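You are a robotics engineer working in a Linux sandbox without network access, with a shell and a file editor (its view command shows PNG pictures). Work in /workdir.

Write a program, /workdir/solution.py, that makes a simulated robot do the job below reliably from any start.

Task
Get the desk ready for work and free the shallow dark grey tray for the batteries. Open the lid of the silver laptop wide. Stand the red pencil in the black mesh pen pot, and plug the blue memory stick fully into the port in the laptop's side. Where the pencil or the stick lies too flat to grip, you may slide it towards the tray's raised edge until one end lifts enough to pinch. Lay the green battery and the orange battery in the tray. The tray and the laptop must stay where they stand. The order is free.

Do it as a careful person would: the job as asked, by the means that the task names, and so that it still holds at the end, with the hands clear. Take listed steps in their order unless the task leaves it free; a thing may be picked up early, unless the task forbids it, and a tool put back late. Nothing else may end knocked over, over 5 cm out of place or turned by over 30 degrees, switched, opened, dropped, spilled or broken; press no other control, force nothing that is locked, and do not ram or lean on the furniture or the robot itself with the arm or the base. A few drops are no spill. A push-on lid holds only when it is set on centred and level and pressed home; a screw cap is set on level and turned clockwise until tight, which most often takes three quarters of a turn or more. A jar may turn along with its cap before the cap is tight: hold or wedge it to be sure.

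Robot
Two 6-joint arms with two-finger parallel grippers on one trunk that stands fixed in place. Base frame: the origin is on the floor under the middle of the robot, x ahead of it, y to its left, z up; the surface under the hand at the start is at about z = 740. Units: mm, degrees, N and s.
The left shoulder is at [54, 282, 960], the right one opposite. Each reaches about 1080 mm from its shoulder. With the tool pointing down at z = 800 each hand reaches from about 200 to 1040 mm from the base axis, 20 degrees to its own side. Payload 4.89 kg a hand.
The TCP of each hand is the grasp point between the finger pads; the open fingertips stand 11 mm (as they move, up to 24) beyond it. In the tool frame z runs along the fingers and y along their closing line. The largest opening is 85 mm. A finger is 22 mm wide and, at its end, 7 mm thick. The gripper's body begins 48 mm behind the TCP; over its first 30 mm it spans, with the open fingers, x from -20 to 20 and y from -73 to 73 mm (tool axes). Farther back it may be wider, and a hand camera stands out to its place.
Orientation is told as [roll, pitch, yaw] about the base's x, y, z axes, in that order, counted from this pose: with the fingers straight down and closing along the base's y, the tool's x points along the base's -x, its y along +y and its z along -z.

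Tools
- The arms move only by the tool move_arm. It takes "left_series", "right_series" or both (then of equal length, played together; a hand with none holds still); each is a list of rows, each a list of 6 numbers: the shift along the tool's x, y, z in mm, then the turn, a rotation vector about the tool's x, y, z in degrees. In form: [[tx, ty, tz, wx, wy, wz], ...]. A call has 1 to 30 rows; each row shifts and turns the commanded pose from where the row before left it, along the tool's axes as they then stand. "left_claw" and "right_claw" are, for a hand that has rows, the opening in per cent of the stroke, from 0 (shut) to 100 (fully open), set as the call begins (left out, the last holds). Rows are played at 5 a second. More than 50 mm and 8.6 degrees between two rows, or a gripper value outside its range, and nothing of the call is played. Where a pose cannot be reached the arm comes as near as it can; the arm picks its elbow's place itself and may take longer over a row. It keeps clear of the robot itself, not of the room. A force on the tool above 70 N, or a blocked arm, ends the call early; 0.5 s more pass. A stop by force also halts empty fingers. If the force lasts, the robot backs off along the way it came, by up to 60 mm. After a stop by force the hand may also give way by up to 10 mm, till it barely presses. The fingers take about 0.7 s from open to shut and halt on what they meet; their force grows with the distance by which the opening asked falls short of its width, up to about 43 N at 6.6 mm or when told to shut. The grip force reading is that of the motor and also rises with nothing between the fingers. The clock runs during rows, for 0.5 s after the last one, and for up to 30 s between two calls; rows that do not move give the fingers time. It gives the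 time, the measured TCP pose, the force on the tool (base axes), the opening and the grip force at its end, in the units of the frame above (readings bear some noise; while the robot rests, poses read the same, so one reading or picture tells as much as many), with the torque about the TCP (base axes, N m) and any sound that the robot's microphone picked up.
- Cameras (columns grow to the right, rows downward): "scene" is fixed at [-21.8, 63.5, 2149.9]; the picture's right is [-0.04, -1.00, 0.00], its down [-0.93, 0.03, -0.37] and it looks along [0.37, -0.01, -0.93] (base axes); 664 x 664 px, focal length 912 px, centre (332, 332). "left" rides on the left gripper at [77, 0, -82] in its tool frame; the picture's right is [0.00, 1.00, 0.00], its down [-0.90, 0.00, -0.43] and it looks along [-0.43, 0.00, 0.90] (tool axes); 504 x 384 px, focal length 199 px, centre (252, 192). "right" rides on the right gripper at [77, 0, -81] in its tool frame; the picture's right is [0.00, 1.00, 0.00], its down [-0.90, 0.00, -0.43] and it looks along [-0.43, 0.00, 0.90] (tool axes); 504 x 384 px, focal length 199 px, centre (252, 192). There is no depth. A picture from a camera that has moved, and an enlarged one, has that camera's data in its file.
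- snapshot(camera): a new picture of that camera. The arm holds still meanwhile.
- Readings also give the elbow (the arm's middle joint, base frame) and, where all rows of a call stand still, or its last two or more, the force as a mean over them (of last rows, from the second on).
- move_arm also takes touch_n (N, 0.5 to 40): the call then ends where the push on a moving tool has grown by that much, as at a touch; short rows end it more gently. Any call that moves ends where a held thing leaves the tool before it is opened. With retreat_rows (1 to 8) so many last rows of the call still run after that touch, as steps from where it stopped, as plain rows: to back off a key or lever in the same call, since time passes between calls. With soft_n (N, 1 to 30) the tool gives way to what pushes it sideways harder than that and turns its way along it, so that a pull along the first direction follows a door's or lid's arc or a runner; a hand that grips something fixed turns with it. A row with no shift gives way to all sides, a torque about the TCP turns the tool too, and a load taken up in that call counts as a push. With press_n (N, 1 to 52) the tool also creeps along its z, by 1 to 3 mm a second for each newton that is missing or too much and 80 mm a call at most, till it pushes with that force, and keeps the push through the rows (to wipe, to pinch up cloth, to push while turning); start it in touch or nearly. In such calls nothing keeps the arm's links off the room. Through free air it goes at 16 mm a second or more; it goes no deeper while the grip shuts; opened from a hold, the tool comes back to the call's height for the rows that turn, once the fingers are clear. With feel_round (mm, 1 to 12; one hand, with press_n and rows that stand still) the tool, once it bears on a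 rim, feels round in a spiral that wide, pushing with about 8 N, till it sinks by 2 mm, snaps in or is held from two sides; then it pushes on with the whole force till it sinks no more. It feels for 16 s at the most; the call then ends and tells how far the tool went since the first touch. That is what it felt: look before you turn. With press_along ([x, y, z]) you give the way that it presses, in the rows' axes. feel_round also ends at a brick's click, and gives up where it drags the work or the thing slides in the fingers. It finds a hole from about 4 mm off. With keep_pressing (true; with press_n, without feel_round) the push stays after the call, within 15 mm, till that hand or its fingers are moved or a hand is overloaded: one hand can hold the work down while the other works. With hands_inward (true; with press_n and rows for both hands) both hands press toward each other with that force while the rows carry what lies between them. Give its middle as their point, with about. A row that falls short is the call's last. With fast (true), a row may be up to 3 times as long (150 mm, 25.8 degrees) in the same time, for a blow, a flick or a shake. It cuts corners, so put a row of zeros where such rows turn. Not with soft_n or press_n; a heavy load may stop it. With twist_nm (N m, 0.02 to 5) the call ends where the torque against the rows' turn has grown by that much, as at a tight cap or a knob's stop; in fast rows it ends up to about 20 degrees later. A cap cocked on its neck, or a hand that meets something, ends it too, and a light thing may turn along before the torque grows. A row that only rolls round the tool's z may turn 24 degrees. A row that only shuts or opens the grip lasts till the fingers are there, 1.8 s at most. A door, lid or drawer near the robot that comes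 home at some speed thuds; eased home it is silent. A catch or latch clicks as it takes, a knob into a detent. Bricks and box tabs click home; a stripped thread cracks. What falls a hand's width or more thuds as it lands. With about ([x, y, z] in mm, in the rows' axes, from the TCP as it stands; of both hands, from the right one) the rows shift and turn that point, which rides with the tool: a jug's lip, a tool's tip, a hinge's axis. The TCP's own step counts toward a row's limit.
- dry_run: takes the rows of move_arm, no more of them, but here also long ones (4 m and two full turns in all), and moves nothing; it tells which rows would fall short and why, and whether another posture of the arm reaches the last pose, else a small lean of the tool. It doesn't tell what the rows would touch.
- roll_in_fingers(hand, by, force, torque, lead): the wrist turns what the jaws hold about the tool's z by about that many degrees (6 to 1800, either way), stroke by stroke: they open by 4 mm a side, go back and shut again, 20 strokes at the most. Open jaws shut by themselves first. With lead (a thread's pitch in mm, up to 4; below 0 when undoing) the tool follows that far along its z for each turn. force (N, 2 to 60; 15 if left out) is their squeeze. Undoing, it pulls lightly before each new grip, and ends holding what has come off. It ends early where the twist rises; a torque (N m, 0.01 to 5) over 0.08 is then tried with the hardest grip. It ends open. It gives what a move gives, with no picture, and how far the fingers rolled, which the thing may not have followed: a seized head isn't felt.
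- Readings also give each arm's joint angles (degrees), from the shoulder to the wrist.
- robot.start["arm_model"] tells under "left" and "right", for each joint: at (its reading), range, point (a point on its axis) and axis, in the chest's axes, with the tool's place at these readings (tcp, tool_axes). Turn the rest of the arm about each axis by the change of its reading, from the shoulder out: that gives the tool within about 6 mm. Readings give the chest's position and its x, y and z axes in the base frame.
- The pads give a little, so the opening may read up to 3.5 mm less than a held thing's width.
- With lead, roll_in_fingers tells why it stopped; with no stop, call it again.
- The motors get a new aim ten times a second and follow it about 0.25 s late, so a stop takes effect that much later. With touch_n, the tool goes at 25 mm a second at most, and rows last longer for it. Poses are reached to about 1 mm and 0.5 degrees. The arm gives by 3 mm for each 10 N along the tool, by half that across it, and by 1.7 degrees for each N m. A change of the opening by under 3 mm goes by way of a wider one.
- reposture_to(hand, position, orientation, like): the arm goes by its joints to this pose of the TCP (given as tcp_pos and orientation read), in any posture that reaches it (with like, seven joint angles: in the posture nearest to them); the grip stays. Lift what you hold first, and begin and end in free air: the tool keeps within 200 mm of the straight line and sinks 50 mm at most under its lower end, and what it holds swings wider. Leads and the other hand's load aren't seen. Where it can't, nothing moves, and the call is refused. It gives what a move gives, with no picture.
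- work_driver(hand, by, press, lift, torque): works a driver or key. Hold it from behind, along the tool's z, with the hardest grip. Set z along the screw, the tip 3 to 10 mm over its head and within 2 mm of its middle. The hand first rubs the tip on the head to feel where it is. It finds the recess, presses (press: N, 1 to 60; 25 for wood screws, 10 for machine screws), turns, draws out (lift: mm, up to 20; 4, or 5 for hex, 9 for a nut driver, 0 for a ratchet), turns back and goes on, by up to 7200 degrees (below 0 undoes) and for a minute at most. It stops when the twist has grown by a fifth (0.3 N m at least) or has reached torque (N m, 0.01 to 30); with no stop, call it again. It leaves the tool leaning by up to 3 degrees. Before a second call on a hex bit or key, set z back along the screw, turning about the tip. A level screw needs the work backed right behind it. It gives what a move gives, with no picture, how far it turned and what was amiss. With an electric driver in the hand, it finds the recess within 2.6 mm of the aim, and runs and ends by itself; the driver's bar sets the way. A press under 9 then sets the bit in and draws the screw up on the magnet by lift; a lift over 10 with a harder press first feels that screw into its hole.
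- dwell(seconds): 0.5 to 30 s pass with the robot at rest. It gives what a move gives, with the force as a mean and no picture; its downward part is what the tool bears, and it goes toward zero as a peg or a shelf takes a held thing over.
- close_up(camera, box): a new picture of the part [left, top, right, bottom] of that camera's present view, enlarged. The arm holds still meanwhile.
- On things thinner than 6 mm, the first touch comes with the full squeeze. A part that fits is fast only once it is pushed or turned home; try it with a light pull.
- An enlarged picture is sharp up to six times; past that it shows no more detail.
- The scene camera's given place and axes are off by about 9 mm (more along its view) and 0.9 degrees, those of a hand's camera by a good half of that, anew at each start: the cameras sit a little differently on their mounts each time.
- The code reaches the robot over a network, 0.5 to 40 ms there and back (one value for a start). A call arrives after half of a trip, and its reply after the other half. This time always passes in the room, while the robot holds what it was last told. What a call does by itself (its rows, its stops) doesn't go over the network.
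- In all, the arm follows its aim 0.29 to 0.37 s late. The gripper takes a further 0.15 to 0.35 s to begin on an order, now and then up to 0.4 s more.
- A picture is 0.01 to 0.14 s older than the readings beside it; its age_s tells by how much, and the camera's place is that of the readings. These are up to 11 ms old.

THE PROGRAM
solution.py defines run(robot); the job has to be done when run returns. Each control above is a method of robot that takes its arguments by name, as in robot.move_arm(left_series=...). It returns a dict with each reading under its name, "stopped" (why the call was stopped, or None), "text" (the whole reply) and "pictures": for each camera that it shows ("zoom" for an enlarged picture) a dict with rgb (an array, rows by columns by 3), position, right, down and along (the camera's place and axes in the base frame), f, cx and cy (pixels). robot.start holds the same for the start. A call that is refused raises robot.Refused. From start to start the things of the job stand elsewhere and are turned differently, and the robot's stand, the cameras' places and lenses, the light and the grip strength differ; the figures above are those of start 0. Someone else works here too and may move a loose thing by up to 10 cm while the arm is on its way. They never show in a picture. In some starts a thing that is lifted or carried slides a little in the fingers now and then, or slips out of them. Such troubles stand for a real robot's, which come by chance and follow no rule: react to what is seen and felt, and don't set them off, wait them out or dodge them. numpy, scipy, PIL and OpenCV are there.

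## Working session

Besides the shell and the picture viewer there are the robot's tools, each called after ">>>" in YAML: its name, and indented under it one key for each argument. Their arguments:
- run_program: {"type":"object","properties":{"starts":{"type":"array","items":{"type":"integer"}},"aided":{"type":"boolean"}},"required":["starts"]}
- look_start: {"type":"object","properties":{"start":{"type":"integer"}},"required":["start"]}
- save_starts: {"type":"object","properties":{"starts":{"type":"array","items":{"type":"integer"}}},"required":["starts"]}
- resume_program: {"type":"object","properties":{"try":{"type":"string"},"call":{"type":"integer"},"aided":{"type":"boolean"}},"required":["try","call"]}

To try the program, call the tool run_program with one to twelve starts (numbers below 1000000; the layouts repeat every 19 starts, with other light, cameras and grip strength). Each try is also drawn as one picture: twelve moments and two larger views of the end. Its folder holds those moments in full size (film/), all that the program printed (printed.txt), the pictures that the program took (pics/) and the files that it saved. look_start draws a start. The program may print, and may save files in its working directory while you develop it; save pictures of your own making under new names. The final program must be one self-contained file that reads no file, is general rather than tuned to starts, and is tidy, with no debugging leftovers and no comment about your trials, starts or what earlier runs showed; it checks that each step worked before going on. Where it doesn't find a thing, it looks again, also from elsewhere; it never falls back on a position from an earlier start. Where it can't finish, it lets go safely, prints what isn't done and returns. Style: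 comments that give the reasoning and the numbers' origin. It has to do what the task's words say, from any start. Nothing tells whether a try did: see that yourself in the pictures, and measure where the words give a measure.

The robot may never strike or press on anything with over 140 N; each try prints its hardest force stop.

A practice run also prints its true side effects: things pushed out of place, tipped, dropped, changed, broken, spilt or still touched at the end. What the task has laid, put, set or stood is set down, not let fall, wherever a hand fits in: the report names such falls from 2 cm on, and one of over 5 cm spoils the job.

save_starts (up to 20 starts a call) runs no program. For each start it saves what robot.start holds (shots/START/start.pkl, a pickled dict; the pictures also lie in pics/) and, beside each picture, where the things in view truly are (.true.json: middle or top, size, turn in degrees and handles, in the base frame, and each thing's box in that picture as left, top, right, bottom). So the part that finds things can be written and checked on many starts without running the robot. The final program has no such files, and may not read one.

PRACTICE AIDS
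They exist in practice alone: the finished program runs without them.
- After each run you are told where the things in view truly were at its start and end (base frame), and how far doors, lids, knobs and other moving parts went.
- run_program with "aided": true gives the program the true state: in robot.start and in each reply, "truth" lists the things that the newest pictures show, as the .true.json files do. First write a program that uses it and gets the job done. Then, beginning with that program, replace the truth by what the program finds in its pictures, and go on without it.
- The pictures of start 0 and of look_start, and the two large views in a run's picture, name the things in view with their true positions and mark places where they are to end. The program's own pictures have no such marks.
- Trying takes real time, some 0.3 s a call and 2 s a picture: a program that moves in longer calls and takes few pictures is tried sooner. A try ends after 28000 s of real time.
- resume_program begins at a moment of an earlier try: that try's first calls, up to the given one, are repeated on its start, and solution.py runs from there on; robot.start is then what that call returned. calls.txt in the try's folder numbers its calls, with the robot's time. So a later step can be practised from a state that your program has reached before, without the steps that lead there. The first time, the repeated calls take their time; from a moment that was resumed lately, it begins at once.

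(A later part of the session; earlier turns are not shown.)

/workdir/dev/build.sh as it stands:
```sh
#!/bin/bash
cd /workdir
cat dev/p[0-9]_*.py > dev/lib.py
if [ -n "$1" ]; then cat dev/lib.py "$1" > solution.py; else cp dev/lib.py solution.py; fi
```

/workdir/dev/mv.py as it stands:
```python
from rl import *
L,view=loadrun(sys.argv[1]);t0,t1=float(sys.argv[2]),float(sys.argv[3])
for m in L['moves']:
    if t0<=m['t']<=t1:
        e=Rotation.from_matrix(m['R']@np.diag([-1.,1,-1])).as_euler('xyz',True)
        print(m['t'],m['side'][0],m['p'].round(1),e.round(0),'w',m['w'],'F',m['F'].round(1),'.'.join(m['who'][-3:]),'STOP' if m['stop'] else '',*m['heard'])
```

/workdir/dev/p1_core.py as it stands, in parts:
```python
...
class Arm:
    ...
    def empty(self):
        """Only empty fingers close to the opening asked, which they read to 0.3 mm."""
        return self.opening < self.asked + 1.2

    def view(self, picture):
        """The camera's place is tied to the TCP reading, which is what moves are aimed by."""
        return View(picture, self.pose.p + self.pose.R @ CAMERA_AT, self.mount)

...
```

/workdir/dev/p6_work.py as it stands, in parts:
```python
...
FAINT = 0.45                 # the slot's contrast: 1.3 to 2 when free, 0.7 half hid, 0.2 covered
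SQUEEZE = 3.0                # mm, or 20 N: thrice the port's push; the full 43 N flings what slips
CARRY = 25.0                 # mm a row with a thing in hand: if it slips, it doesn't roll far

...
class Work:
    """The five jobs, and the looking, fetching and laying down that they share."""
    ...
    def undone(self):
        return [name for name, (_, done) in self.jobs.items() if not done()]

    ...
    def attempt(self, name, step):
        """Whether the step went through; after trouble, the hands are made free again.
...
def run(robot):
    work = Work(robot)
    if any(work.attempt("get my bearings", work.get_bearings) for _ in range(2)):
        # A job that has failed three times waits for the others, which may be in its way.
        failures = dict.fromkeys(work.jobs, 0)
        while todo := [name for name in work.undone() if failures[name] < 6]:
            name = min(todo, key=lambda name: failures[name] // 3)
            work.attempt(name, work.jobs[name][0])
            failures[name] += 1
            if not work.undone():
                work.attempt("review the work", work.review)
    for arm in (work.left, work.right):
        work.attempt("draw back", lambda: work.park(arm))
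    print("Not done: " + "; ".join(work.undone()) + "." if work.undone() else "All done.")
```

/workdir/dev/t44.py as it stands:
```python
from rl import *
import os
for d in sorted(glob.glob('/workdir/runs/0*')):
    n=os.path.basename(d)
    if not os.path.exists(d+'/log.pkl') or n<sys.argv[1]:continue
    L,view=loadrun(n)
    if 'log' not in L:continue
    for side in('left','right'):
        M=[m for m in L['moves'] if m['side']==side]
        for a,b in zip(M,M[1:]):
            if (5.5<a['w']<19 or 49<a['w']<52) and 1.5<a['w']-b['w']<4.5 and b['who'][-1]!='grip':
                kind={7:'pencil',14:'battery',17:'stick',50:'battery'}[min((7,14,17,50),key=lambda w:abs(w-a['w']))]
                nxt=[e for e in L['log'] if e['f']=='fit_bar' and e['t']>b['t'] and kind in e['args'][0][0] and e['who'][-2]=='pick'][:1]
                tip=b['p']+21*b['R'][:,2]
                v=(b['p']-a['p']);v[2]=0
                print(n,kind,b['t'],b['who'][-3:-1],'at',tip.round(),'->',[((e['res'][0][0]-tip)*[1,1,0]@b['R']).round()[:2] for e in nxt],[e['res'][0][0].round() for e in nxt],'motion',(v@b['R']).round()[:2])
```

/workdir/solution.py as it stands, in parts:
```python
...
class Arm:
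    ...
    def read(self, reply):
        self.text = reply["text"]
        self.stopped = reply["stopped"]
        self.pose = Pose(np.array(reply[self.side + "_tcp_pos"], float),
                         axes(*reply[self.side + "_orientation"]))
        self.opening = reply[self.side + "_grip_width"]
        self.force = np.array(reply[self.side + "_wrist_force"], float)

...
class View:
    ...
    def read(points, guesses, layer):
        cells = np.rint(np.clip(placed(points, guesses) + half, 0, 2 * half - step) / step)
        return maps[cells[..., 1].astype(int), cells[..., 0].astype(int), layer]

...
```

```bash
cd /workdir/dev && python - <<'E'
def sub(f,a,b,n=1):
    s=open(f).read();assert s.count(a)==n,(f,a,s.count(a));open(f,'w').write(s.replace(a,b))
f='p6_work.py'
sub(f,'''SQUEEZE = 3.0                # mm, or 20 N: thrice the port's push; the full 43 N flings what slips
''','''SQUEEZE = 3.0                # mm asked below a thing's width: 20 N, thrice what the port takes
''')
sub(f,'''    work = Work(robot)
    if any(work.attempt("get my bearings", work.get_bearings) for _ in range(2)):
        # A job that has failed three times waits for the others, which may be in its way.
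        failures = dict.fromkeys(work.jobs, 0)
        while todo := [name for name in work.undone() if failures[name] < 6]:
            name = min(todo, key=lambda name: failures[name] // 3)
            work.attempt(name, work.jobs[name][0])
            failures[name] += 1
            if not work.undone():
                work.attempt("review the work", work.review)
''','''    work = Work(robot)
    attempts = dict.fromkeys(work.jobs, 0)

    def to_do():
        return [name for name in work.undone() if attempts[name] < 9]

    if any(work.attempt("get my bearings", work.get_bearings) for _ in range(2)):
        while to_do():
            # A job that has failed three times waits for the others, which may be in its way.
            job = min(to_do(), key=lambda name: attempts[name] // 3)
            work.attempt(job, work.jobs[job][0])
            attempts[job] += 1
            if not to_do():
                work.attempt("review the work", work.review)
''')
E
./build.sh; cd ..; awk 'length>100{print FILENAME": "FNR": "length}' solution.py; wc solution.py; python -m pyflakes solution.py 2>&1 | head; python - <<'E'
import ast,re,collections
s=open('/workdir/solution.py').read();t=ast.parse(s)
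defs=set()
for n in ast.walk(t):
    if isinstance(n,(ast.FunctionDef,ast.ClassDef)):defs.add(n.name)
    if isinstance(n,ast.Name) and isinstance(n.ctx,ast.Store):defs.add(n.id)
    if isinstance(n,ast.Attribute) and isinstance(n.ctx,ast.Store):defs.add(n.attr)
    if isinstance(n,ast.alias):defs.add(n.asname or n.name)
used={n.id for n in ast.walk(t) if isinstance(n,ast.Name) and isinstance(n.ctx,ast.Load)}|{n.attr for n in ast.walk(t) if isinstance(n,ast.Attribute) and isinstance(n.ctx,ast.Load)}
print('unused',defs-used)
for f in ast.walk(t):
    if isinstance(f,ast.FunctionDef):
        st={n.id for n in ast.walk(f) if isinstance(n,ast.Name) and isinstance(n.ctx,ast.Store)}|{a.arg for a in f.args.args}
        ld={n.id for n in ast.walk(f) if isinstance(n,ast.Name) and isinstance(n.ctx,ast.Load)}
        u=st-ld-{'_','self'}
        if u:print(f.name,u)
print(re.findall(r'open\(|pickle|truth|import os|sleep',s))
E
```

```text
 1679 10168 79211 solution.py
python3.13: No module named pyflakes
unused {'_', 'run', '__init__'}
[]
```

```bash
cd /workdir/dev && ./build.sh dev/hook.py
```

```text
(no output)
```

>>> run_program:
  starts: [129,130,131,132,133,134,135,136,137,138,139,140]

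```text
start 129: the program ran to its end; ended at 457 s after 242 calls; force stops 0; side effects: none; picture: runs/036_start129/film.png
truly, at the start (base frame, mm): laptop lid middle [540.0, 255.0, 805.0], turned to 24.4 degrees (shut 0.0, open 130.0); pencil middle [384.0, -33.0, 744.0], turned -102.0 degrees; pen pot middle [442.0, -361.0, 789.0], turned 12.0 degrees; memory stick middle [490.0, -121.0, 747.0], turned 90.0 degrees; laptop middle [528.0, 254.0, 746.0], turned 8.0 degrees; rechargeable battery middle [400.0, -187.0, 747.0], turned -127.0 degrees; battery tray top [490.0, -100.0, 744.0], turned -90.0 degrees; rechargeable battery middle [557.0, -179.0, 747.0], turned -168.0 degrees; curved monitor middle [815.0, -121.0, 1043.0], turned to 0.0 degrees (shut -3.0, open 14.0); laptop trackpad middle [462.0, 250.0, 751.0], slid to -0.0 (shut 0.0, open 1.0)
truly, at the end (base frame, mm): laptop lid middle [701.0, 266.0, 862.0], turned to 114.1 degrees (shut 0.0, open 130.0); pencil middle [438.0, -345.0, 816.0], turned 92.0 degrees; pen pot middle [442.0, -361.0, 789.0], turned 12.0 degrees; memory stick middle [555.0, 456.0, 746.0], turned 0.0 degrees; laptop middle [528.0, 254.0, 746.0], turned 5.0 degrees; rechargeable battery middle [480.0, -134.0, 751.0], turned 179.0 degrees; battery tray top [491.0, -100.0, 744.0], turned -90.0 degrees; rechargeable battery middle [481.0, -69.0, 751.0], turned 180.0 degrees
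truly, parts that move: laptop lid turns from 0 (shut) to 130 (open) degrees: 24.4 at the start, 24.4 to 114.1 on the way, 114.1 at the end; curved monitor turns from -3 (shut) to 14 (open) degrees: 0 at the start, 0 to 0 on the way, 0 at the end; laptop trackpad slides from 0 (shut) to 1 (open) mm: -0 at the start, -0 to -0 on the way, -0 at the end; interface line knob turns from 0 (shut) to 270 (open) degrees: 100 at the start, 100 to 100 on the way, 100 at the end; interface gain knob turns from 0 (shut) to 270 (open) degrees: 0 at the start, 0 to 0 on the way, 0 at the end; interface output knob turns from 0 (shut) to 270 (open) degrees: 170 at the start, 170 to 170 on the way, 170 at the end; left mouse button slides from 0 (shut) to 1 (open) mm: -0 at the start, -0 to -0 on the way, -0 at the end; right mouse button slides from 0 (shut) to 1 (open) mm: -0 at the start, -0 to -0 on the way, -0 at the end
Trying to plug in the memory stick: the memory stick is no longer where it was seen.
   276.4 left ['plug_in', 'push_home']  ['heard: snap']
All done.
time 456.7

start 130: the program ran to its end; ended at 480 s after 249 calls; force stops 0; side effects: none; picture: runs/036_start130/film.png
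truly, at the start (base frame, mm): laptop lid middle [490.0, 205.0, 805.0], turned to 24.4 degrees (shut 0.0, open 130.0); pencil middle [383.0, -256.0, 744.0], turned 22.0 degrees; pen pot middle [545.0, -335.0, 789.0], turned 91.0 degrees; memory stick middle [440.0, -171.0, 747.0], turned 90.0 degrees; laptop middle [478.0, 204.0, 746.0], turned 8.0 degrees; rechargeable battery middle [535.0, -449.0, 747.0], turned 106.0 degrees; battery tray top [440.0, -150.0, 744.0], turned -90.0 degrees; rechargeable battery middle [624.0, -334.0, 747.0], turned 100.0 degrees; curved monitor middle [765.0, -170.0, 1043.0], turned to 0.0 degrees (shut -3.0, open 14.0); laptop trackpad middle [412.0, 200.0, 751.0], slid to -0.0 (shut 0.0, open 1.0)
truly, at the end (base frame, mm): laptop lid middle [649.0, 216.0, 863.0], turned to 113.4 degrees (shut 0.0, open 130.0); pencil middle [478.0, -273.0, 815.0], turned -62.0 degrees; pen pot middle [486.0, -287.0, 789.0], turned 90.0 degrees; memory stick middle [505.0, 406.0, 746.0], turned -83.0 degrees; laptop middle [478.0, 204.0, 746.0], turned 5.0 degrees; rechargeable battery middle [430.0, -181.0, 751.0], turned 178.0 degrees; battery tray top [440.0, -150.0, 744.0], turned -90.0 degrees; rechargeable battery middle [455.0, -168.0, 751.0], turned 178.0 degrees
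truly, parts that move: laptop lid turns from 0 (shut) to 130 (open) degrees: 24.4 at the start, 24.4 to 113.4 on the way, 113.4 at the end; curved monitor turns from -3 (shut) to 14 (open) degrees: 0 at the start, 0 to 0 on the way, 0 at the end; laptop trackpad slides from 0 (shut) to 1 (open) mm: -0 at the start, -0 to -0 on the way, -0 at the end; interface gain knob turns from 0 (shut) to 270 (open) degrees: 0 at the start, 0 to 0 on the way, 0 at the end; interface output knob turns from 0 (shut) to 270 (open) degrees: 170 at the start, 170 to 170 on the way, 170 at the end; left mouse button slides from 0 (shut) to 1 (open) mm: -0 at the start, -0 to -0 on the way, -0 at the end; right mouse button slides from 0 (shut) to 1 (open) mm: -0 at the start, -0 to -0 on the way, -0 at the end; laptop enter key slides from 0 (shut) to 1 (open) mm: -0 at the start, -0 to -0 on the way, -0 at the end
   183.4 left ['plug_in', 'push_home']  ['heard: snap']
   224.5 right ['travel', 'go'] stopped in row 13 (right hand): the held thing left the tool; the commanded pose is now the measured one []
Trying to lay the green battery in the tray: the right arm was stopped: stopped in row 13 (right hand): the held thing left the tool; the commanded pose is now the measured one.
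   256.9 right ['travel', 'go'] stopped in row 9 (right hand): the held thing left the tool; the commanded pose is now the measured one []
Trying to lay the green battery in the tray: the right arm was stopped: stopped in row 9 (right hand): the held thing left the tool; the commanded pose is now the measured one.
   345.2 right ['pick', 'go'] stopped in row 4 (right hand): the held thing left the tool; the commanded pose is now the measured one []
Trying to lay the orange battery in the tray: the right arm was stopped: stopped in row 4 (right hand): the held thing left the tool; the commanded pose is now the measured one.
Trying to free the right hand: the orange battery slipped out of the fingers.
All done.
time 480.2

start 131: the program ran to its end; ended at 403 s after 210 calls; force stops 0; side effects: none; picture: runs/036_start131/film.png
truly, at the start (base frame, mm): laptop lid middle [490.0, 255.0, 805.0], turned to 24.4 degrees (shut 0.0, open 130.0); pencil middle [496.0, -184.0, 744.0], turned -85.0 degrees; pen pot middle [567.0, -260.0, 789.0], turned -10.0 degrees; memory stick middle [440.0, -121.0, 747.0], turned 90.0 degrees; laptop middle [478.0, 254.0, 746.0], turned 8.0 degrees; rechargeable battery middle [414.0, -339.0, 747.0], turned 68.0 degrees; battery tray top [440.0, -100.0, 744.0], turned -90.0 degrees; rechargeable battery middle [342.0, -165.0, 747.0], turned -51.0 degrees; curved monitor middle [765.0, -121.0, 1043.0], turned to 0.0 degrees (shut -3.0, open 14.0); laptop trackpad middle [412.0, 250.0, 751.0], slid to -0.0 (shut 0.0, open 1.0); interface gain knob middle [721.0, 210.0, 760.0], turned to 0.0 degrees (shut 0.0, open 270.0); interface line knob middle [733.0, 166.0, 760.0], turned to 100.0 degrees (shut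 0.0, open 270.0); interface output knob middle [775.0, 162.0, 791.0], turned to 170.0 degrees (shut 0.0, open 270.0)
truly, at the end (base frame, mm): laptop lid middle [650.0, 266.0, 862.0], turned to 113.8 degrees (shut 0.0, open 130.0); pencil middle [563.0, -246.0, 814.0], turned -71.0 degrees; pen pot middle [567.0, -260.0, 789.0], turned -10.0 degrees; memory stick middle [505.0, 456.0, 746.0], turned -174.0 degrees; laptop middle [478.0, 254.0, 746.0], turned 5.0 degrees; rechargeable battery middle [432.0, -132.0, 751.0], turned 0.0 degrees; battery tray top [440.0, -101.0, 744.0], turned -90.0 degrees; rechargeable battery middle [435.0, -67.0, 751.0], turned 0.0 degrees
truly, parts that move: laptop lid turns from 0 (shut) to 130 (open) degrees: 24.4 at the start, 24.4 to 113.8 on the way, 113.8 at the end; curved monitor turns from -3 (shut) to 14 (open) degrees: 0 at the start, 0 to 0 on the way, 0 at the end; laptop trackpad slides from 0 (shut) to 1 (open) mm: -0 at the start, -0 to -0 on the way, -0 at the end; interface gain knob turns from 0 (shut) to 270 (open) degrees: 0 at the start, 0 to 0 on the way, 0 at the end; interface line knob turns from 0 (shut) to 270 (open) degrees: 100 at the start, 100 to 100 on the way, 100 at the end; interface output knob turns from 0 (shut) to 270 (open) degrees: 170 at the start, 170 to 170 on the way, 170 at the end; left mouse button slides from 0 (shut) to 1 (open) mm: -0 at the start, -0 to -0 on the way, -0 at the end; right mouse button slides from 0 (shut) to 1 (open) mm: -0 at the start, -0 to -0 on the way, -0 at the end
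   182.0 left ['plug_in', 'push_home']  ['heard: snap']
Trying to stand the pencil in the pot: held like this, the pencil does not reach the pot's floor.
All done.
time 402.7

start 132: the program ran to its end; ended at 401 s after 207 calls; force stops 0; side effects: none; picture: runs/036_start132/film.png
truly, at the start (base frame, mm): laptop lid middle [540.0, 255.0, 805.0], turned to 24.4 degrees (shut 0.0, open 130.0); pencil middle [457.0, 18.0, 744.0], turned 147.0 degrees; pen pot middle [628.0, -250.0, 789.0], turned -4.0 degrees; memory stick middle [490.0, -121.0, 747.0], turned 90.0 degrees; laptop middle [528.0, 254.0, 746.0], turned 8.0 degrees; rechargeable battery middle [522.0, -378.0, 747.0], turned 59.0 degrees; battery tray top [490.0, -100.0, 744.0], turned -90.0 degrees; rechargeable battery middle [460.0, -292.0, 747.0], turned -110.0 degrees; curved monitor middle [815.0, -121.0, 1043.0], turned to 0.0 degrees (shut -3.0, open 14.0); laptop trackpad middle [462.0, 250.0, 751.0], slid to -0.0 (shut 0.0, open 1.0); interface output knob middle [825.0, 162.0, 791.0], turned to 170.0 degrees (shut 0.0, open 270.0); laptop lead plug middle [591.0, 447.0, 746.0], turned 97.0 degrees; audio interface middle [832.0, 200.0, 762.0], turned -76.0 degrees; battery tray middle [490.0, -100.0, 744.0], turned -90.0 degrees
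truly, at the end (base frame, mm): laptop lid middle [700.0, 266.0, 862.0], turned to 113.7 degrees (shut 0.0, open 130.0); pencil middle [639.0, -239.0, 816.0], turned 43.0 degrees; pen pot middle [627.0, -250.0, 789.0], turned -4.0 degrees; memory stick middle [555.0, 456.0, 746.0], turned -12.0 degrees; laptop middle [528.0, 254.0, 746.0], turned 5.0 degrees; rechargeable battery middle [479.0, -132.0, 751.0], turned 0.0 degrees; battery tray top [490.0, -100.0, 744.0], turned -90.0 degrees; rechargeable battery middle [480.0, -68.0, 751.0], turned -180.0 degrees
truly, parts that move: laptop lid turns from 0 (shut) to 130 (open) degrees: 24.4 at the start, 24.4 to 113.7 on the way, 113.7 at the end; curved monitor turns from -3 (shut) to 14 (open) degrees: 0 at the start, 0 to 0 on the way, 0 at the end; laptop trackpad slides from 0 (shut) to 1 (open) mm: -0 at the start, -0 to -0 on the way, -0 at the end; interface output knob turns from 0 (shut) to 270 (open) degrees: 170 at the start, 170 to 170 on the way, 170 at the end; left mouse button slides from 0 (shut) to 1 (open) mm: -0 at the start, -0 to -0 on the way, -0 at the end; right mouse button slides from 0 (shut) to 1 (open) mm: -0 at the start, -0 to -0 on the way, -0 at the end; interface gain knob turns from 0 (shut) to 270 (open) degrees: 0 at the start, 0 to 0 on the way, 0 at the end; recorder erase button slides from 0 (shut) to 2 (open) mm: -0 at the start, -0 to -0 on the way, -0 at the end
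   177.4 left ['plug_in', 'push_home']  ['heard: snap']
   262.9 right ['travel', 'go'] stopped in row 7 (right hand): the held thing left the tool; the commanded pose is now the measured one []
Trying to lay the orange battery in the tray: the right arm was stopped: stopped in row 7 (right hand): the held thing left the tool; the commanded pose is now the measured one.
Trying to lay the orange battery in the tray: the orange battery is no longer where it was seen.
All done.
time 401.5

start 133: the program ran to its end; ended at 356 s after 181 calls; force stops 0; side effects: none; picture: runs/036_start133/film.png
truly, at the start (base frame, mm): laptop lid middle [490.0, 255.0, 805.0], turned to 24.4 degrees (shut 0.0, open 130.0); pencil middle [391.0, -28.0, 744.0], turned 2.0 degrees; pen pot middle [571.0, -223.0, 789.0], turned 98.0 degrees; memory stick middle [440.0, -121.0, 747.0], turned 90.0 degrees; laptop middle [478.0, 254.0, 746.0], turned 8.0 degrees; rechargeable battery middle [329.0, -323.0, 747.0], turned -123.0 degrees; battery tray top [440.0, -100.0, 744.0], turned -90.0 degrees; rechargeable battery middle [342.0, -167.0, 747.0], turned 154.0 degrees; curved monitor middle [765.0, -121.0, 1043.0], turned to 0.0 degrees (shut -3.0, open 14.0); monitor stand middle [783.0, -118.0, 925.0], turned -89.0 degrees; battery tray middle [440.0, -100.0, 744.0], turned -90.0 degrees
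truly, at the end (base frame, mm): laptop lid middle [650.0, 266.0, 862.0], turned to 113.7 degrees (shut 0.0, open 130.0); pencil middle [583.0, -214.0, 815.0], turned -139.0 degrees; pen pot middle [571.0, -223.0, 789.0], turned 98.0 degrees; memory stick middle [505.0, 456.0, 746.0], turned 0.0 degrees; laptop middle [478.0, 254.0, 746.0], turned 5.0 degrees; rechargeable battery middle [432.0, -133.0, 751.0], turned -179.0 degrees; battery tray top [440.0, -100.0, 744.0], turned -90.0 degrees; rechargeable battery middle [430.0, -69.0, 751.0], turned -179.0 degrees
truly, parts that move: laptop lid turns from 0 (shut) to 130 (open) degrees: 24.4 at the start, 24.4 to 113.7 on the way, 113.7 at the end; curved monitor turns from -3 (shut) to 14 (open) degrees: 0 at the start, 0 to 0 on the way, 0 at the end; laptop trackpad slides from 0 (shut) to 1 (open) mm: -0 at the start, -0 to -0 on the way, -0 at the end; interface line knob turns from 0 (shut) to 270 (open) degrees: 100 at the start, 100 to 100 on the way, 100 at the end; interface gain knob turns from 0 (shut) to 270 (open) degrees: 0 at the start, 0 to 0 on the way, 0 at the end; interface output knob turns from 0 (shut) to 270 (open) degrees: 170 at the start, 170 to 170 on the way, 170 at the end; left mouse button slides from 0 (shut) to 1 (open) mm: -0 at the start, -0 to -0 on the way, -0 at the end; right mouse button slides from 0 (shut) to 1 (open) mm: -0 at the start, -0 to -0 on the way, -0 at the end
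   178.0 left ['plug_in', 'push_home']  ['heard: snap']
All done.
time 356.1

start 134: the program ran to its end; ended at 433 s after 226 calls; force stops 0; side effects: none; picture: runs/036_start134/film.png
truly, at the start (base frame, mm): laptop lid middle [440.0, 305.0, 805.0], turned to 24.4 degrees (shut 0.0, open 130.0); pencil middle [438.0, -10.0, 744.0], turned -84.0 degrees; pen pot middle [537.0, -299.0, 789.0], turned -149.0 degrees; memory stick middle [390.0, -71.0, 747.0], turned 90.0 degrees; laptop middle [428.0, 304.0, 746.0], turned 8.0 degrees; rechargeable battery middle [308.0, -15.0, 747.0], turned 27.0 degrees; battery tray top [390.0, -50.0, 744.0], turned -90.0 degrees; rechargeable battery middle [551.0, -210.0, 747.0], turned 69.0 degrees; curved monitor middle [715.0, -71.0, 1043.0], turned to 0.0 degrees (shut -3.0, open 14.0); monitor stand middle [733.0, -68.0, 925.0], turned -89.0 degrees
truly, at the end (base frame, mm): laptop lid middle [602.0, 316.0, 862.0], turned to 114.5 degrees (shut 0.0, open 130.0); pencil middle [538.0, -283.0, 815.0], turned -82.0 degrees; pen pot middle [537.0, -299.0, 789.0], turned -149.0 degrees; memory stick middle [455.0, 506.0, 746.0], turned -2.0 degrees; laptop middle [428.0, 304.0, 746.0], turned 5.0 degrees; rechargeable battery middle [382.0, -80.0, 751.0], turned 0.0 degrees; battery tray top [390.0, -50.0, 744.0], turned -90.0 degrees; rechargeable battery middle [402.0, -34.0, 751.0], turned 0.0 degrees
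truly, parts that move: laptop lid turns from 0 (shut) to 130 (open) degrees: 24.4 at the start, 24.4 to 114.5 on the way, 114.5 at the end; curved monitor turns from -3 (shut) to 14 (open) degrees: 0 at the start, 0 to 0 on the way, 0 at the end; laptop trackpad slides from 0 (shut) to 1 (open) mm: -0 at the start, -0 to -0 on the way, -0 at the end; interface line knob turns from 0 (shut) to 270 (open) degrees: 100 at the start, 100 to 100 on the way, 100 at the end; interface gain knob turns from 0 (shut) to 270 (open) degrees: 0 at the start, 0 to 0 on the way, 0 at the end; left mouse button slides from 0 (shut) to 1 (open) mm: -0 at the start, -0 to -0 on the way, -0 at the end; right mouse button slides from 0 (shut) to 1 (open) mm: -0 at the start, -0 to -0 on the way, -0 at the end; recorder erase button slides from 0 (shut) to 2 (open) mm: -0 at the start, -0 to -0 on the way, -0 at the end
   188.9 left ['plug_in', 'push_home']  ['heard: snap']
   230.2 right ['pick', 'go'] stopped in row 4 (right hand): the held thing left the tool; the commanded pose is now the measured one []
Trying to lay the green battery in the tray: the right arm was stopped: stopped in row 4 (right hand): the held thing left the tool; the commanded pose is now the measured one.
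   261.5 right ['travel', 'go'] stopped in row 7 (right hand): the held thing left the tool; the commanded pose is now the measured one []
Trying to lay the green battery in the tray: the right arm was stopped: stopped in row 7 (right hand): the held thing left the tool; the commanded pose is now the measured one.
All done.
time 432.9

start 135: the program ran to its end; ended at 409 s after 224 calls; force stops 0; side effects: none; picture: runs/036_start135/film.png
truly, at the start (base frame, mm): laptop lid middle [490.0, 205.0, 805.0], turned to 24.4 degrees (shut 0.0, open 130.0); pencil middle [522.0, -301.0, 744.0], turned 6.0 degrees; pen pot middle [562.0, -406.0, 789.0], turned 135.0 degrees; memory stick middle [440.0, -171.0, 747.0], turned 90.0 degrees; laptop middle [478.0, 204.0, 746.0], turned 8.0 degrees; rechargeable battery middle [334.0, -116.0, 747.0], turned -163.0 degrees; battery tray top [440.0, -150.0, 744.0], turned -90.0 degrees; rechargeable battery middle [461.0, -368.0, 747.0], turned 65.0 degrees; curved monitor middle [765.0, -170.0, 1043.0], turned to 0.0 degrees (shut -3.0, open 14.0); monitor stand middle [783.0, -168.0, 925.0], turned -89.0 degrees; left mouse button middle [479.0, -652.0, 768.0], slid to -0.0 (shut 0.0, open 1.0)
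truly, at the end (base frame, mm): laptop lid middle [650.0, 216.0, 862.0], turned to 113.8 degrees (shut 0.0, open 130.0); pencil middle [559.0, -391.0, 814.0], turned -75.0 degrees; pen pot middle [562.0, -406.0, 789.0], turned 135.0 degrees; memory stick middle [505.0, 406.0, 746.0], turned -97.0 degrees; laptop middle [478.0, 204.0, 746.0], turned 5.0 degrees; rechargeable battery middle [431.0, -183.0, 751.0], turned 0.0 degrees; battery tray top [440.0, -150.0, 744.0], turned -90.0 degrees; rechargeable battery middle [437.0, -117.0, 751.0], turned 0.0 degrees
truly, parts that move: laptop lid turns from 0 (shut) to 130 (open) degrees: 24.4 at the start, 24.4 to 113.8 on the way, 113.8 at the end; curved monitor turns from -3 (shut) to 14 (open) degrees: 0 at the start, 0 to 0 on the way, 0 at the end; left mouse button slides from 0 (shut) to 1 (open) mm: -0 at the start, -0 to -0 on the way, -0 at the end; laptop trackpad slides from 0 (shut) to 1 (open) mm: -0 at the start, -0 to -0 on the way, -0 at the end; interface line knob turns from 0 (shut) to 270 (open) degrees: 100 at the start, 100 to 100 on the way, 100 at the end; interface gain knob turns from 0 (shut) to 270 (open) degrees: 0 at the start, 0 to 0 on the way, 0 at the end; interface output knob turns from 0 (shut) to 270 (open) degrees: 170 at the start, 170 to 170 on the way, 170 at the end; right mouse button slides from 0 (shut) to 1 (open) mm: -0 at the start, -0 to -0 on the way, -0 at the end
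   212.9 left ['plug_in', 'push_home']  ['heard: snap']
Trying to lay the green battery in the tray: the green battery is no longer where it was seen.
All done.
time 409.0

start 136: the program ran to its end; ended at 352 s after 182 calls; force stops 0; side effects: none; picture: runs/036_start136/film.png
truly, at the start (base frame, mm): laptop lid middle [490.0, 305.0, 805.0], turned to 24.4 degrees (shut 0.0, open 130.0); pencil middle [424.0, 71.0, 744.0], turned 23.0 degrees; pen pot middle [533.0, -308.0, 789.0], turned -65.0 degrees; memory stick middle [440.0, -71.0, 747.0], turned 90.0 degrees; laptop middle [478.0, 304.0, 746.0], turned 8.0 degrees; rechargeable battery middle [361.0, -90.0, 747.0], turned -51.0 degrees; battery tray top [440.0, -50.0, 744.0], turned -90.0 degrees; rechargeable battery middle [369.0, -305.0, 747.0], turned -106.0 degrees; curved monitor middle [765.0, -70.0, 1043.0], turned to 0.0 degrees (shut -3.0, open 14.0); laptop trackpad middle [412.0, 300.0, 751.0], slid to -0.0 (shut 0.0, open 1.0); monitor stand middle [783.0, -68.0, 925.0], turned -89.0 degrees; battery tray middle [440.0, -50.0, 744.0], turned -90.0 degrees
truly, at the end (base frame, mm): laptop lid middle [651.0, 316.0, 862.0], turned to 114.2 degrees (shut 0.0, open 130.0); pencil middle [549.0, -308.0, 816.0], turned -6.0 degrees; pen pot middle [533.0, -308.0, 789.0], turned -65.0 degrees; memory stick middle [505.0, 506.0, 746.0], turned -2.0 degrees; laptop middle [478.0, 304.0, 746.0], turned 5.0 degrees; rechargeable battery middle [429.0, -83.0, 751.0], turned 0.0 degrees; battery tray top [441.0, -50.0, 744.0], turned -90.0 degrees; rechargeable battery middle [430.0, -22.0, 751.0], turned -179.0 degrees
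truly, parts that move: laptop lid turns from 0 (shut) to 130 (open) degrees: 24.4 at the start, 24.4 to 114.2 on the way, 114.2 at the end; curved monitor turns from -3 (shut) to 14 (open) degrees: 0 at the start, 0 to 0 on the way, 0 at the end; laptop trackpad slides from 0 (shut) to 1 (open) mm: -0 at the start, -0 to -0 on the way, -0 at the end; interface line knob turns from 0 (shut) to 270 (open) degrees: 100 at the start, 100 to 100 on the way, 100 at the end; interface gain knob turns from 0 (shut) to 270 (open) degrees: 0 at the start, 0 to 0 on the way, 0 at the end; interface output knob turns from 0 (shut) to 270 (open) degrees: 170 at the start, 170 to 170 on the way, 170 at the end; left mouse button slides from 0 (shut) to 1 (open) mm: -0 at the start, -0 to -0 on the way, -0 at the end; right mouse button slides from 0 (shut) to 1 (open) mm: -0 at the start, -0 to -0 on the way, -0 at the end
   175.3 left ['plug_in', 'push_home']  ['heard: snap']
All done.
time 352.0

start 137: the program ran to its end; ended at 421 s after 213 calls; force stops 0; side effects: none; picture: runs/036_start137/film.png
truly, at the start (base frame, mm): laptop lid middle [440.0, 305.0, 805.0], turned to 24.4 degrees (shut 0.0, open 130.0); pencil middle [340.0, -130.0, 744.0], turned 172.0 degrees; pen pot middle [430.0, -222.0, 789.0], turned 112.0 degrees; memory stick middle [390.0, -71.0, 747.0], turned 90.0 degrees; laptop middle [428.0, 304.0, 746.0], turned 8.0 degrees; rechargeable battery middle [506.0, -100.0, 747.0], turned 151.0 degrees; battery tray top [390.0, -50.0, 744.0], turned -90.0 degrees; rechargeable battery middle [292.0, -310.0, 747.0], turned 28.0 degrees; curved monitor middle [715.0, -71.0, 1043.0], turned to 0.0 degrees (shut -3.0,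 open 14.0); monitor stand middle [733.0, -68.0, 925.0], turned -89.0 degrees; interface gain knob middle [671.0, 261.0, 760.0], turned to 0.0 degrees (shut 0.0, open 270.0); interface line knob middle [683.0, 216.0, 760.0], turned to 100.0 degrees (shut 0.0, open 270.0); audio interface middle [732.0, 250.0, 762.0], turned -76.0 degrees; laptop lead middle [765.0, 350.0, 745.0]; laptop trackpad middle [362.0, 300.0, 751.0], slid to -0.0 (shut 0.0, open 1.0)
truly, at the end (base frame, mm): laptop lid middle [601.0, 316.0, 862.0], turned to 114.3 degrees (shut 0.0, open 130.0); pencil middle [425.0, -206.0, 816.0], turned 115.0 degrees; pen pot middle [430.0, -222.0, 789.0], turned 112.0 degrees; memory stick middle [455.0, 506.0, 746.0], turned -21.0 degrees; laptop middle [428.0, 304.0, 746.0], turned 5.0 degrees; rechargeable battery middle [380.0, -82.0, 751.0], turned -180.0 degrees; battery tray top [390.0, -49.0, 744.0], turned -90.0 degrees; rechargeable battery middle [385.0, -17.0, 751.0], turned 1.0 degrees
truly, parts that move: laptop lid turns from 0 (shut) to 130 (open) degrees: 24.4 at the start, 24.4 to 114.3 on the way, 114.3 at the end; curved monitor turns from -3 (shut) to 14 (open) degrees: 0 at the start, 0 to 0 on the way, 0 at the end; interface gain knob turns from 0 (shut) to 270 (open) degrees: 0 at the start, 0 to 0 on the way, 0 at the end; interface line knob turns from 0 (shut) to 270 (open) degrees: 100 at the start, 100 to 100 on the way, 100 at the end; laptop trackpad slides from 0 (shut) to 1 (open) mm: -0 at the start, -0 to -0 on the way, -0 at the end; left mouse button slides from 0 (shut) to 1 (open) mm: -0 at the start, -0 to -0 on the way, -0 at the end; mouse wheel turns from 0 (shut) to 360 (open) degrees: -0 at the start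, -0 to -0 on the way, -0 at the end; right mouse button slides from 0 (shut) to 1 (open) mm: -0 at the start, -0 to -0 on the way, -0 at the end
Trying to plug in the memory stick: the memory stick is no longer where it was seen.
   219.9 left ['plug_in', 'push_home']  ['heard: snap']
All done.
time 421.0

start 138: the program ran to its end; ended at 376 s after 195 calls; force stops 0; side effects: none; picture: runs/036_start138/film.png
truly, at the start (base frame, mm): laptop lid middle [540.0, 305.0, 805.0], turned to 24.4 degrees (shut 0.0, open 130.0); pencil middle [422.0, 98.0, 744.0], turned -9.0 degrees; pen pot middle [545.0, -293.0, 789.0], turned 157.0 degrees; memory stick middle [490.0, -71.0, 747.0], turned 90.0 degrees; laptop middle [528.0, 304.0, 746.0], turned 8.0 degrees; rechargeable battery middle [384.0, -230.0, 747.0], turned 120.0 degrees; battery tray top [490.0, -50.0, 744.0], turned -90.0 degrees; rechargeable battery middle [387.0, -110.0, 747.0], turned -136.0 degrees; curved monitor middle [815.0, -70.0, 1043.0], turned to 0.0 degrees (shut -3.0, open 14.0); laptop trackpad middle [462.0, 300.0, 751.0], slid to -0.0 (shut 0.0, open 1.0); battery tray middle [490.0, -50.0, 744.0], turned -90.0 degrees
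truly, at the end (base frame, mm): laptop lid middle [701.0, 316.0, 862.0], turned to 114.1 degrees (shut 0.0, open 130.0); pencil middle [561.0, -290.0, 816.0], turned 7.0 degrees; pen pot middle [545.0, -293.0, 789.0], turned 157.0 degrees; memory stick middle [555.0, 506.0, 746.0], turned -170.0 degrees; laptop middle [528.0, 304.0, 746.0], turned 5.0 degrees; rechargeable battery middle [484.0, -84.0, 751.0], turned 0.0 degrees; battery tray top [490.0, -50.0, 744.0], turned -90.0 degrees; rechargeable battery middle [482.0, -19.0, 751.0], turned 180.0 degrees
truly, parts that move: laptop lid turns from 0 (shut) to 130 (open) degrees: 24.4 at the start, 24.4 to 114.1 on the way, 114.1 at the end; curved monitor turns from -3 (shut) to 14 (open) degrees: 0 at the start, 0 to 0 on the way, 0 at the end; laptop trackpad slides from 0 (shut) to 1 (open) mm: -0 at the start, -0 to -0 on the way, -0 at the end; interface line knob turns from 0 (shut) to 270 (open) degrees: 100 at the start, 100 to 100 on the way, 100 at the end; interface gain knob turns from 0 (shut) to 270 (open) degrees: 0 at the start, 0 to 0 on the way, 0 at the end; interface output knob turns from 0 (shut) to 270 (open) degrees: 170 at the start, 170 to 170 on the way, 170 at the end; left mouse button slides from 0 (shut) to 1 (open) mm: -0 at the start, -0 to -0 on the way, -0 at the end; right mouse button slides from 0 (shut) to 1 (open) mm: -0 at the start, -0 to -0 on the way, -0 at the end
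   185.0 left ['plug_in', 'push_home']  ['heard: snap']
Trying to lay the green battery in the tray: the green battery is no longer where it was seen.
All done.
time 375.9

start 139: the program ran to its end; ended at 411 s after 215 calls; force stops 0; side effects: none; picture: runs/036_start139/film.png
truly, at the start (base frame, mm): laptop lid middle [490.0, 255.0, 805.0], turned to 24.4 degrees (shut 0.0, open 130.0); pencil middle [459.0, -214.0, 744.0], turned -33.0 degrees; pen pot middle [502.0, -307.0, 789.0], turned -8.0 degrees; memory stick middle [440.0, -121.0, 747.0], turned 90.0 degrees; laptop middle [478.0, 254.0, 746.0], turned 8.0 degrees; rechargeable battery middle [329.0, -318.0, 747.0], turned -148.0 degrees; battery tray top [440.0, -100.0, 744.0], turned -90.0 degrees; rechargeable battery middle [585.0, -232.0, 747.0], turned 40.0 degrees; curved monitor middle [765.0, -121.0, 1043.0], turned to 0.0 degrees (shut -3.0, open 14.0); laptop trackpad middle [412.0, 250.0, 751.0], slid to -0.0 (shut 0.0, open 1.0); interface gain knob middle [721.0, 210.0, 760.0], turned to 0.0 degrees (shut 0.0, open 270.0); interface output knob middle [775.0, 162.0, 791.0], turned to 170.0 degrees (shut 0.0, open 270.0); interface line knob middle [733.0, 166.0, 760.0], turned to 100.0 degrees (shut 0.0, open 270.0); audio interface middle [782.0, 200.0, 762.0], turned -76.0 degrees
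truly, at the end (base frame, mm): laptop lid middle [650.0, 266.0, 863.0], turned to 113.5 degrees (shut 0.0, open 130.0); pencil middle [515.0, -316.0, 815.0], turned 159.0 degrees; pen pot middle [502.0, -307.0, 789.0], turned -8.0 degrees; memory stick middle [505.0, 456.0, 746.0], turned -173.0 degrees; laptop middle [478.0, 254.0, 746.0], turned 5.0 degrees; rechargeable battery middle [429.0, -133.0, 751.0], turned 179.0 degrees; battery tray top [440.0, -100.0, 744.0], turned -90.0 degrees; rechargeable battery middle [456.0, -118.0, 751.0], turned 177.0 degrees
truly, parts that move: laptop lid turns from 0 (shut) to 130 (open) degrees: 24.4 at the start, 24.4 to 113.5 on the way, 113.5 at the end; curved monitor turns from -3 (shut) to 14 (open) degrees: 0 at the start, 0 to 0 on the way, 0 at the end; laptop trackpad slides from 0 (shut) to 1 (open) mm: -0 at the start, -0 to -0 on the way, -0 at the end; interface gain knob turns from 0 (shut) to 270 (open) degrees: 0 at the start, 0 to 0 on the way, 0 at the end; interface output knob turns from 0 (shut) to 270 (open) degrees: 170 at the start, 170 to 170 on the way, 170 at the end; interface line knob turns from 0 (shut) to 270 (open) degrees: 100 at the start, 100 to 100 on the way, 100 at the end; left mouse button slides from 0 (shut) to 1 (open) mm: -0 at the start, -0 to -0 on the way, -0 at the end; mouse wheel turns from 0 (shut) to 360 (open) degrees: -0 at the start, -0 to -0 on the way, -0 at the end
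   180.3 left ['plug_in', 'push_home']  ['heard: snap']
Trying to stand the pencil in the pot: held like this, the pencil does not reach the pot's floor.
All done.
time 411.4

start 140: the program ran to its end; ended at 431 s after 217 calls; force stops 0; side effects: none; picture: runs/036_start140/film.png
truly, at the start (base frame, mm): laptop lid middle [490.0, 255.0, 805.0], turned to 24.4 degrees (shut 0.0, open 130.0); pencil middle [516.0, -174.0, 744.0], turned 180.0 degrees; pen pot middle [592.0, -308.0, 789.0], turned 18.0 degrees; memory stick middle [440.0, -121.0, 747.0], turned 90.0 degrees; laptop middle [478.0, 254.0, 746.0], turned 8.0 degrees; rechargeable battery middle [335.0, -366.0, 747.0], turned 34.0 degrees; battery tray top [440.0, -100.0, 744.0], turned -90.0 degrees; rechargeable battery middle [416.0, -293.0, 747.0], turned 82.0 degrees; curved monitor middle [765.0, -121.0, 1043.0], turned to 0.0 degrees (shut -3.0, open 14.0)
truly, at the end (base frame, mm): laptop lid middle [650.0, 266.0, 862.0], turned to 113.7 degrees (shut 0.0, open 130.0); pencil middle [607.0, -305.0, 815.0], turned -160.0 degrees; pen pot middle [592.0, -308.0, 789.0], turned 18.0 degrees; memory stick middle [505.0, 456.0, 746.0], turned -173.0 degrees; laptop middle [478.0, 254.0, 746.0], turned 5.0 degrees; rechargeable battery middle [432.0, -131.0, 751.0], turned 0.0 degrees; battery tray top [440.0, -99.0, 744.0], turned -90.0 degrees; rechargeable battery middle [431.0, -68.0, 751.0], turned 0.0 degrees
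truly, parts that move: laptop lid turns from 0 (shut) to 130 (open) degrees: 24.4 at the start, 24.4 to 113.7 on the way, 113.7 at the end; curved monitor turns from -3 (shut) to 14 (open) degrees: 0 at the start, 0 to 0 on the way, 0 at the end; laptop trackpad slides from 0 (shut) to 1 (open) mm: -0 at the start, -0 to -0 on the way, -0 at the end; interface line knob turns from 0 (shut) to 270 (open) degrees: 100 at the start, 100 to 100 on the way, 100 at the end; interface gain knob turns from 0 (shut) to 270 (open) degrees: 0 at the start, 0 to 0 on the way, 0 at the end; interface output knob turns from 0 (shut) to 270 (open) degrees: 170 at the start, 170 to 170 on the way, 170 at the end; left mouse button slides from 0 (shut) to 1 (open) mm: -0 at the start, -0 to -0 on the way, -0 at the end; right mouse button slides from 0 (shut) to 1 (open) mm: -0 at the start, -0 to -0 on the way, -0 at the end
Trying to plug in the memory stick: the memory stick is no longer where it was seen.
   254.4 left ['plug_in', 'push_home']  ['heard: snap']
All done.
time 430.7
```

```bash
cd /workdir/dev && python mv.py 036_start130 340 362 | cut -c1-150; echo; python mv.py 036_start135 160 215 | grep -v "settle\|feel.go" | cut -c1-150; python t44.py 036 | cut -c1-200
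```

```text
341.1 r [ 624.9 -334.   765.7] [   0.    0. -169.] w 30.3 F [-0.9  0.   0.7] pick.settle.go 
343.2 r [ 624.9 -334.   765.7] [   0.    0. -169.] w 13.9 F [-0.1 -0.4  0. ] lay_in_tray.pick.grip 
345.2 r [ 624.7 -333.8  791.1] [   0.    0. -169.] w 13.5 F [-0.2  0.   0. ] lay_in_tray.pick.go STOP
346.3 r [ 625.2 -335.2  831.4] [   0.    0. -169.] w 10.6 F [-0.9  0.5 -0.2] attempt.recover.go 
349.6 r [ 593.6 -218.1  790.2] [   0.    0. -135.] w 10.6 F [ 1.   0.6 -0.3] lay.travel.go 
350.7 r [ 595.3 -216.9  778.5] [   0.    0. -135.] w 10.6 F [-0.2 -0.5 -0.1] lay.feel.go 
354.6 r [ 596.  -215.4  764.4] [   0.    0. -135.] w 10.6 F [ 0.  -0.4  0.5] recover.lay.feel STOP
355.7 r [ 596.  -217.5  804.6] [   0.    0. -135.] w 10.6 F [-0.9 -0.1  0.4] attempt.recover.go 
361.6 r [ 459.4 -218.1 1219.1] [ 0.  0. -0.] w 85.0 F [-0.4 -0.2  0.2] look_from.travel.go 

162.2 l [497.5 357.5 806.7] [ -0.   0. -66.] w 16.9 F [-0.6  0.   0.4] push_home.travel.go 
164.4 l [504.6 430.3 775.7] [ -0.   0. -86.] w 16.9 F [ 0.4 -1.1  0.2] push_home.travel.go 
169.6 l [504.2 419.1 770.4] [  0.   0. -86.] w 16.9 F [0.1 0.1 0.6] plug_in.push_home.feel STOP
172.1 l [444.6 433.9 794.9] [ -0.  -0. -86.] w 16.9 F [-0.4 -0.6  0.6] lay.travel.go 
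176.4 l [444.6 433.8 770. ] [ -0.  -0. -86.] w 16.9 F [-0.1 -0.9 -0.1] plug_in.lay.feel STOP
178.4 l [444.1 434.6 769.7] [ -0.  -0. -86.] w 26.5 F [-0.4  0.7  0.1] plug_in.lay.grip 
179.7 l [444.1 433.7 819.6] [ -0.  -0. -86.] w 26.5 F [-1.3  0.7  0.2] plug_in.lay.go 
181.5 l [444.9 433.7 893.8] [  0.   0. -86.] w 29.8 F [ 0.4 -0.2 -0.2] pick.travel.go 
185.7 l [442.2 433.8 794.2] [  0.   0. -86.] w 29.8 F [ 0.2 -0.4  0.2] plug_in.pick.go 
189.2 l [443.2 434.3 763.5] [  0.   0. -86.] w 29.8 F [ 0.2 -0.8  1. ] plug_in.pick.feel STOP
196.2 l [444.2 433.3 764.8] [ -0.  -0. -86.] w 17.1 F [-0.4 -0.9 -0.5] plug_in.pick.grip 
197.6 l [444.5 432.6 790. ] [ -0.  -0. -86.] w 17.1 F [-0.2  0.   0. ] plug_in.pick.go 
200.0 l [504.2 430.1 773.6] [ -0.  -0. -86.] w 16.7 F [-0.5  0.   0. ] push_home.travel.go 
205.8 l [504.3 419.5 767.1] [ -0.  -0. -86.] w 16.7 F [-0.7  0.5  1.1] plug_in.push_home.feel STOP
212.9 l [504.4 411.1 769.7] [ -0.  -0. -86.] w 16.7 F [ 0.1  0.8 -1.2] attempt.plug_in.push_home STOP heard: snap
214.3 l [504.5 411.  769.7] [ -0.  -0. -86.] w 16.7 F [-2.2  3.6  0.1] plug_in.leave_in_port.go 
036_start130 battery 224.5 ['lay', 'travel'] at [ 406. -304.  782.] -> [array([ 29., -79.])] [array([ 455., -373.,  747.])] motion [-50. 181.]
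036_start130 battery 256.9 ['lay', 'travel'] at [ 405. -263.  780.] -> [array([ 55., -59.])] [array([ 436., -337.,  747.])] motion [-80.  89.]
036_start130 battery 346.3 ['attempt', 'recover'] at [ 625. -335.  810.] -> [array([ -1., -33.])] [array([ 618., -303.,  747.])] motion [0. 1.]
036_start132 battery 262.9 ['lay', 'travel'] at [ 466. -224.  778.] -> [array([-37.,   9.])] [array([ 499., -242.,  747.])] motion [40. 55.]
036_start134 battery 230.2 ['lay_in_tray', 'pick'] at [308. -16. 770.] -> [array([-0., -1.])] [array([307., -16., 747.])] motion [ 1. -0.]
036_start134 battery 261.5 ['lay', 'travel'] at [344. -50. 779.] -> [array([ 37., -23.])] [array([311., -21., 747.])] motion [-44.  25.]
```

```bash
cd /workdir/dev && python - <<'E'
def sub(f,a,b,n=1):
    s=open(f).read();assert s.count(a)==n,(f,a,s.count(a));open(f,'w').write(s.replace(a,b))
sub('p1_core.py','''        """Only empty fingers close to the opening asked, which they read to 0.3 mm."""
        return self.opening < self.asked + 1.2
''','''        """Only empty fingers close to the opening asked, which they read to 0.3 mm.

        The stop for a thing that is lost may come before they have got there.
        """
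        return self.opening < self.asked + 1.2 or "left the tool" in (self.stopped or "")
''')
E
./build.sh; cd ..; awk 'length>100{print FILENAME": "FNR": "length}' solution.py; python -c "import solution"; grep -n "#" solution.py | cut -c1-130 | sed -n 1,200p | grep -i "start\|trial\|run\b\|earlier\|debug\|todo\|tried\|test"; tail -25 solution.py; md5sum solution.py
```

```text
89:# Link sizes, read off robot.start["arm_model"].
1437:        # The tray's own walls come along, so the way is tested from above them.
                    remedy(arm)
                    break
                except Exception as trouble:
                    print(f"Trying to free the {arm.side} hand: {trouble}.")
        return False


def run(robot):
    work = Work(robot)
    attempts = dict.fromkeys(work.jobs, 0)

    def to_do():
        return [name for name in work.undone() if attempts[name] < 9]

    if any(work.attempt("get my bearings", work.get_bearings) for _ in range(2)):
        while to_do():
            # A job that has failed three times waits for the others, which may be in its way.
            job = min(to_do(), key=lambda name: attempts[name] // 3)
            work.attempt(job, work.jobs[job][0])
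            attempts[job] += 1
            if not to_do():
                work.attempt("review the work", work.review)
    for arm in (work.left, work.right):
        work.attempt("draw back", lambda: work.park(arm))
    print("Not done: " + "; ".join(work.undone()) + "." if work.undone() else "All done.")
1066a603d73ba194cf83ffaddad611c5  solution.py
```

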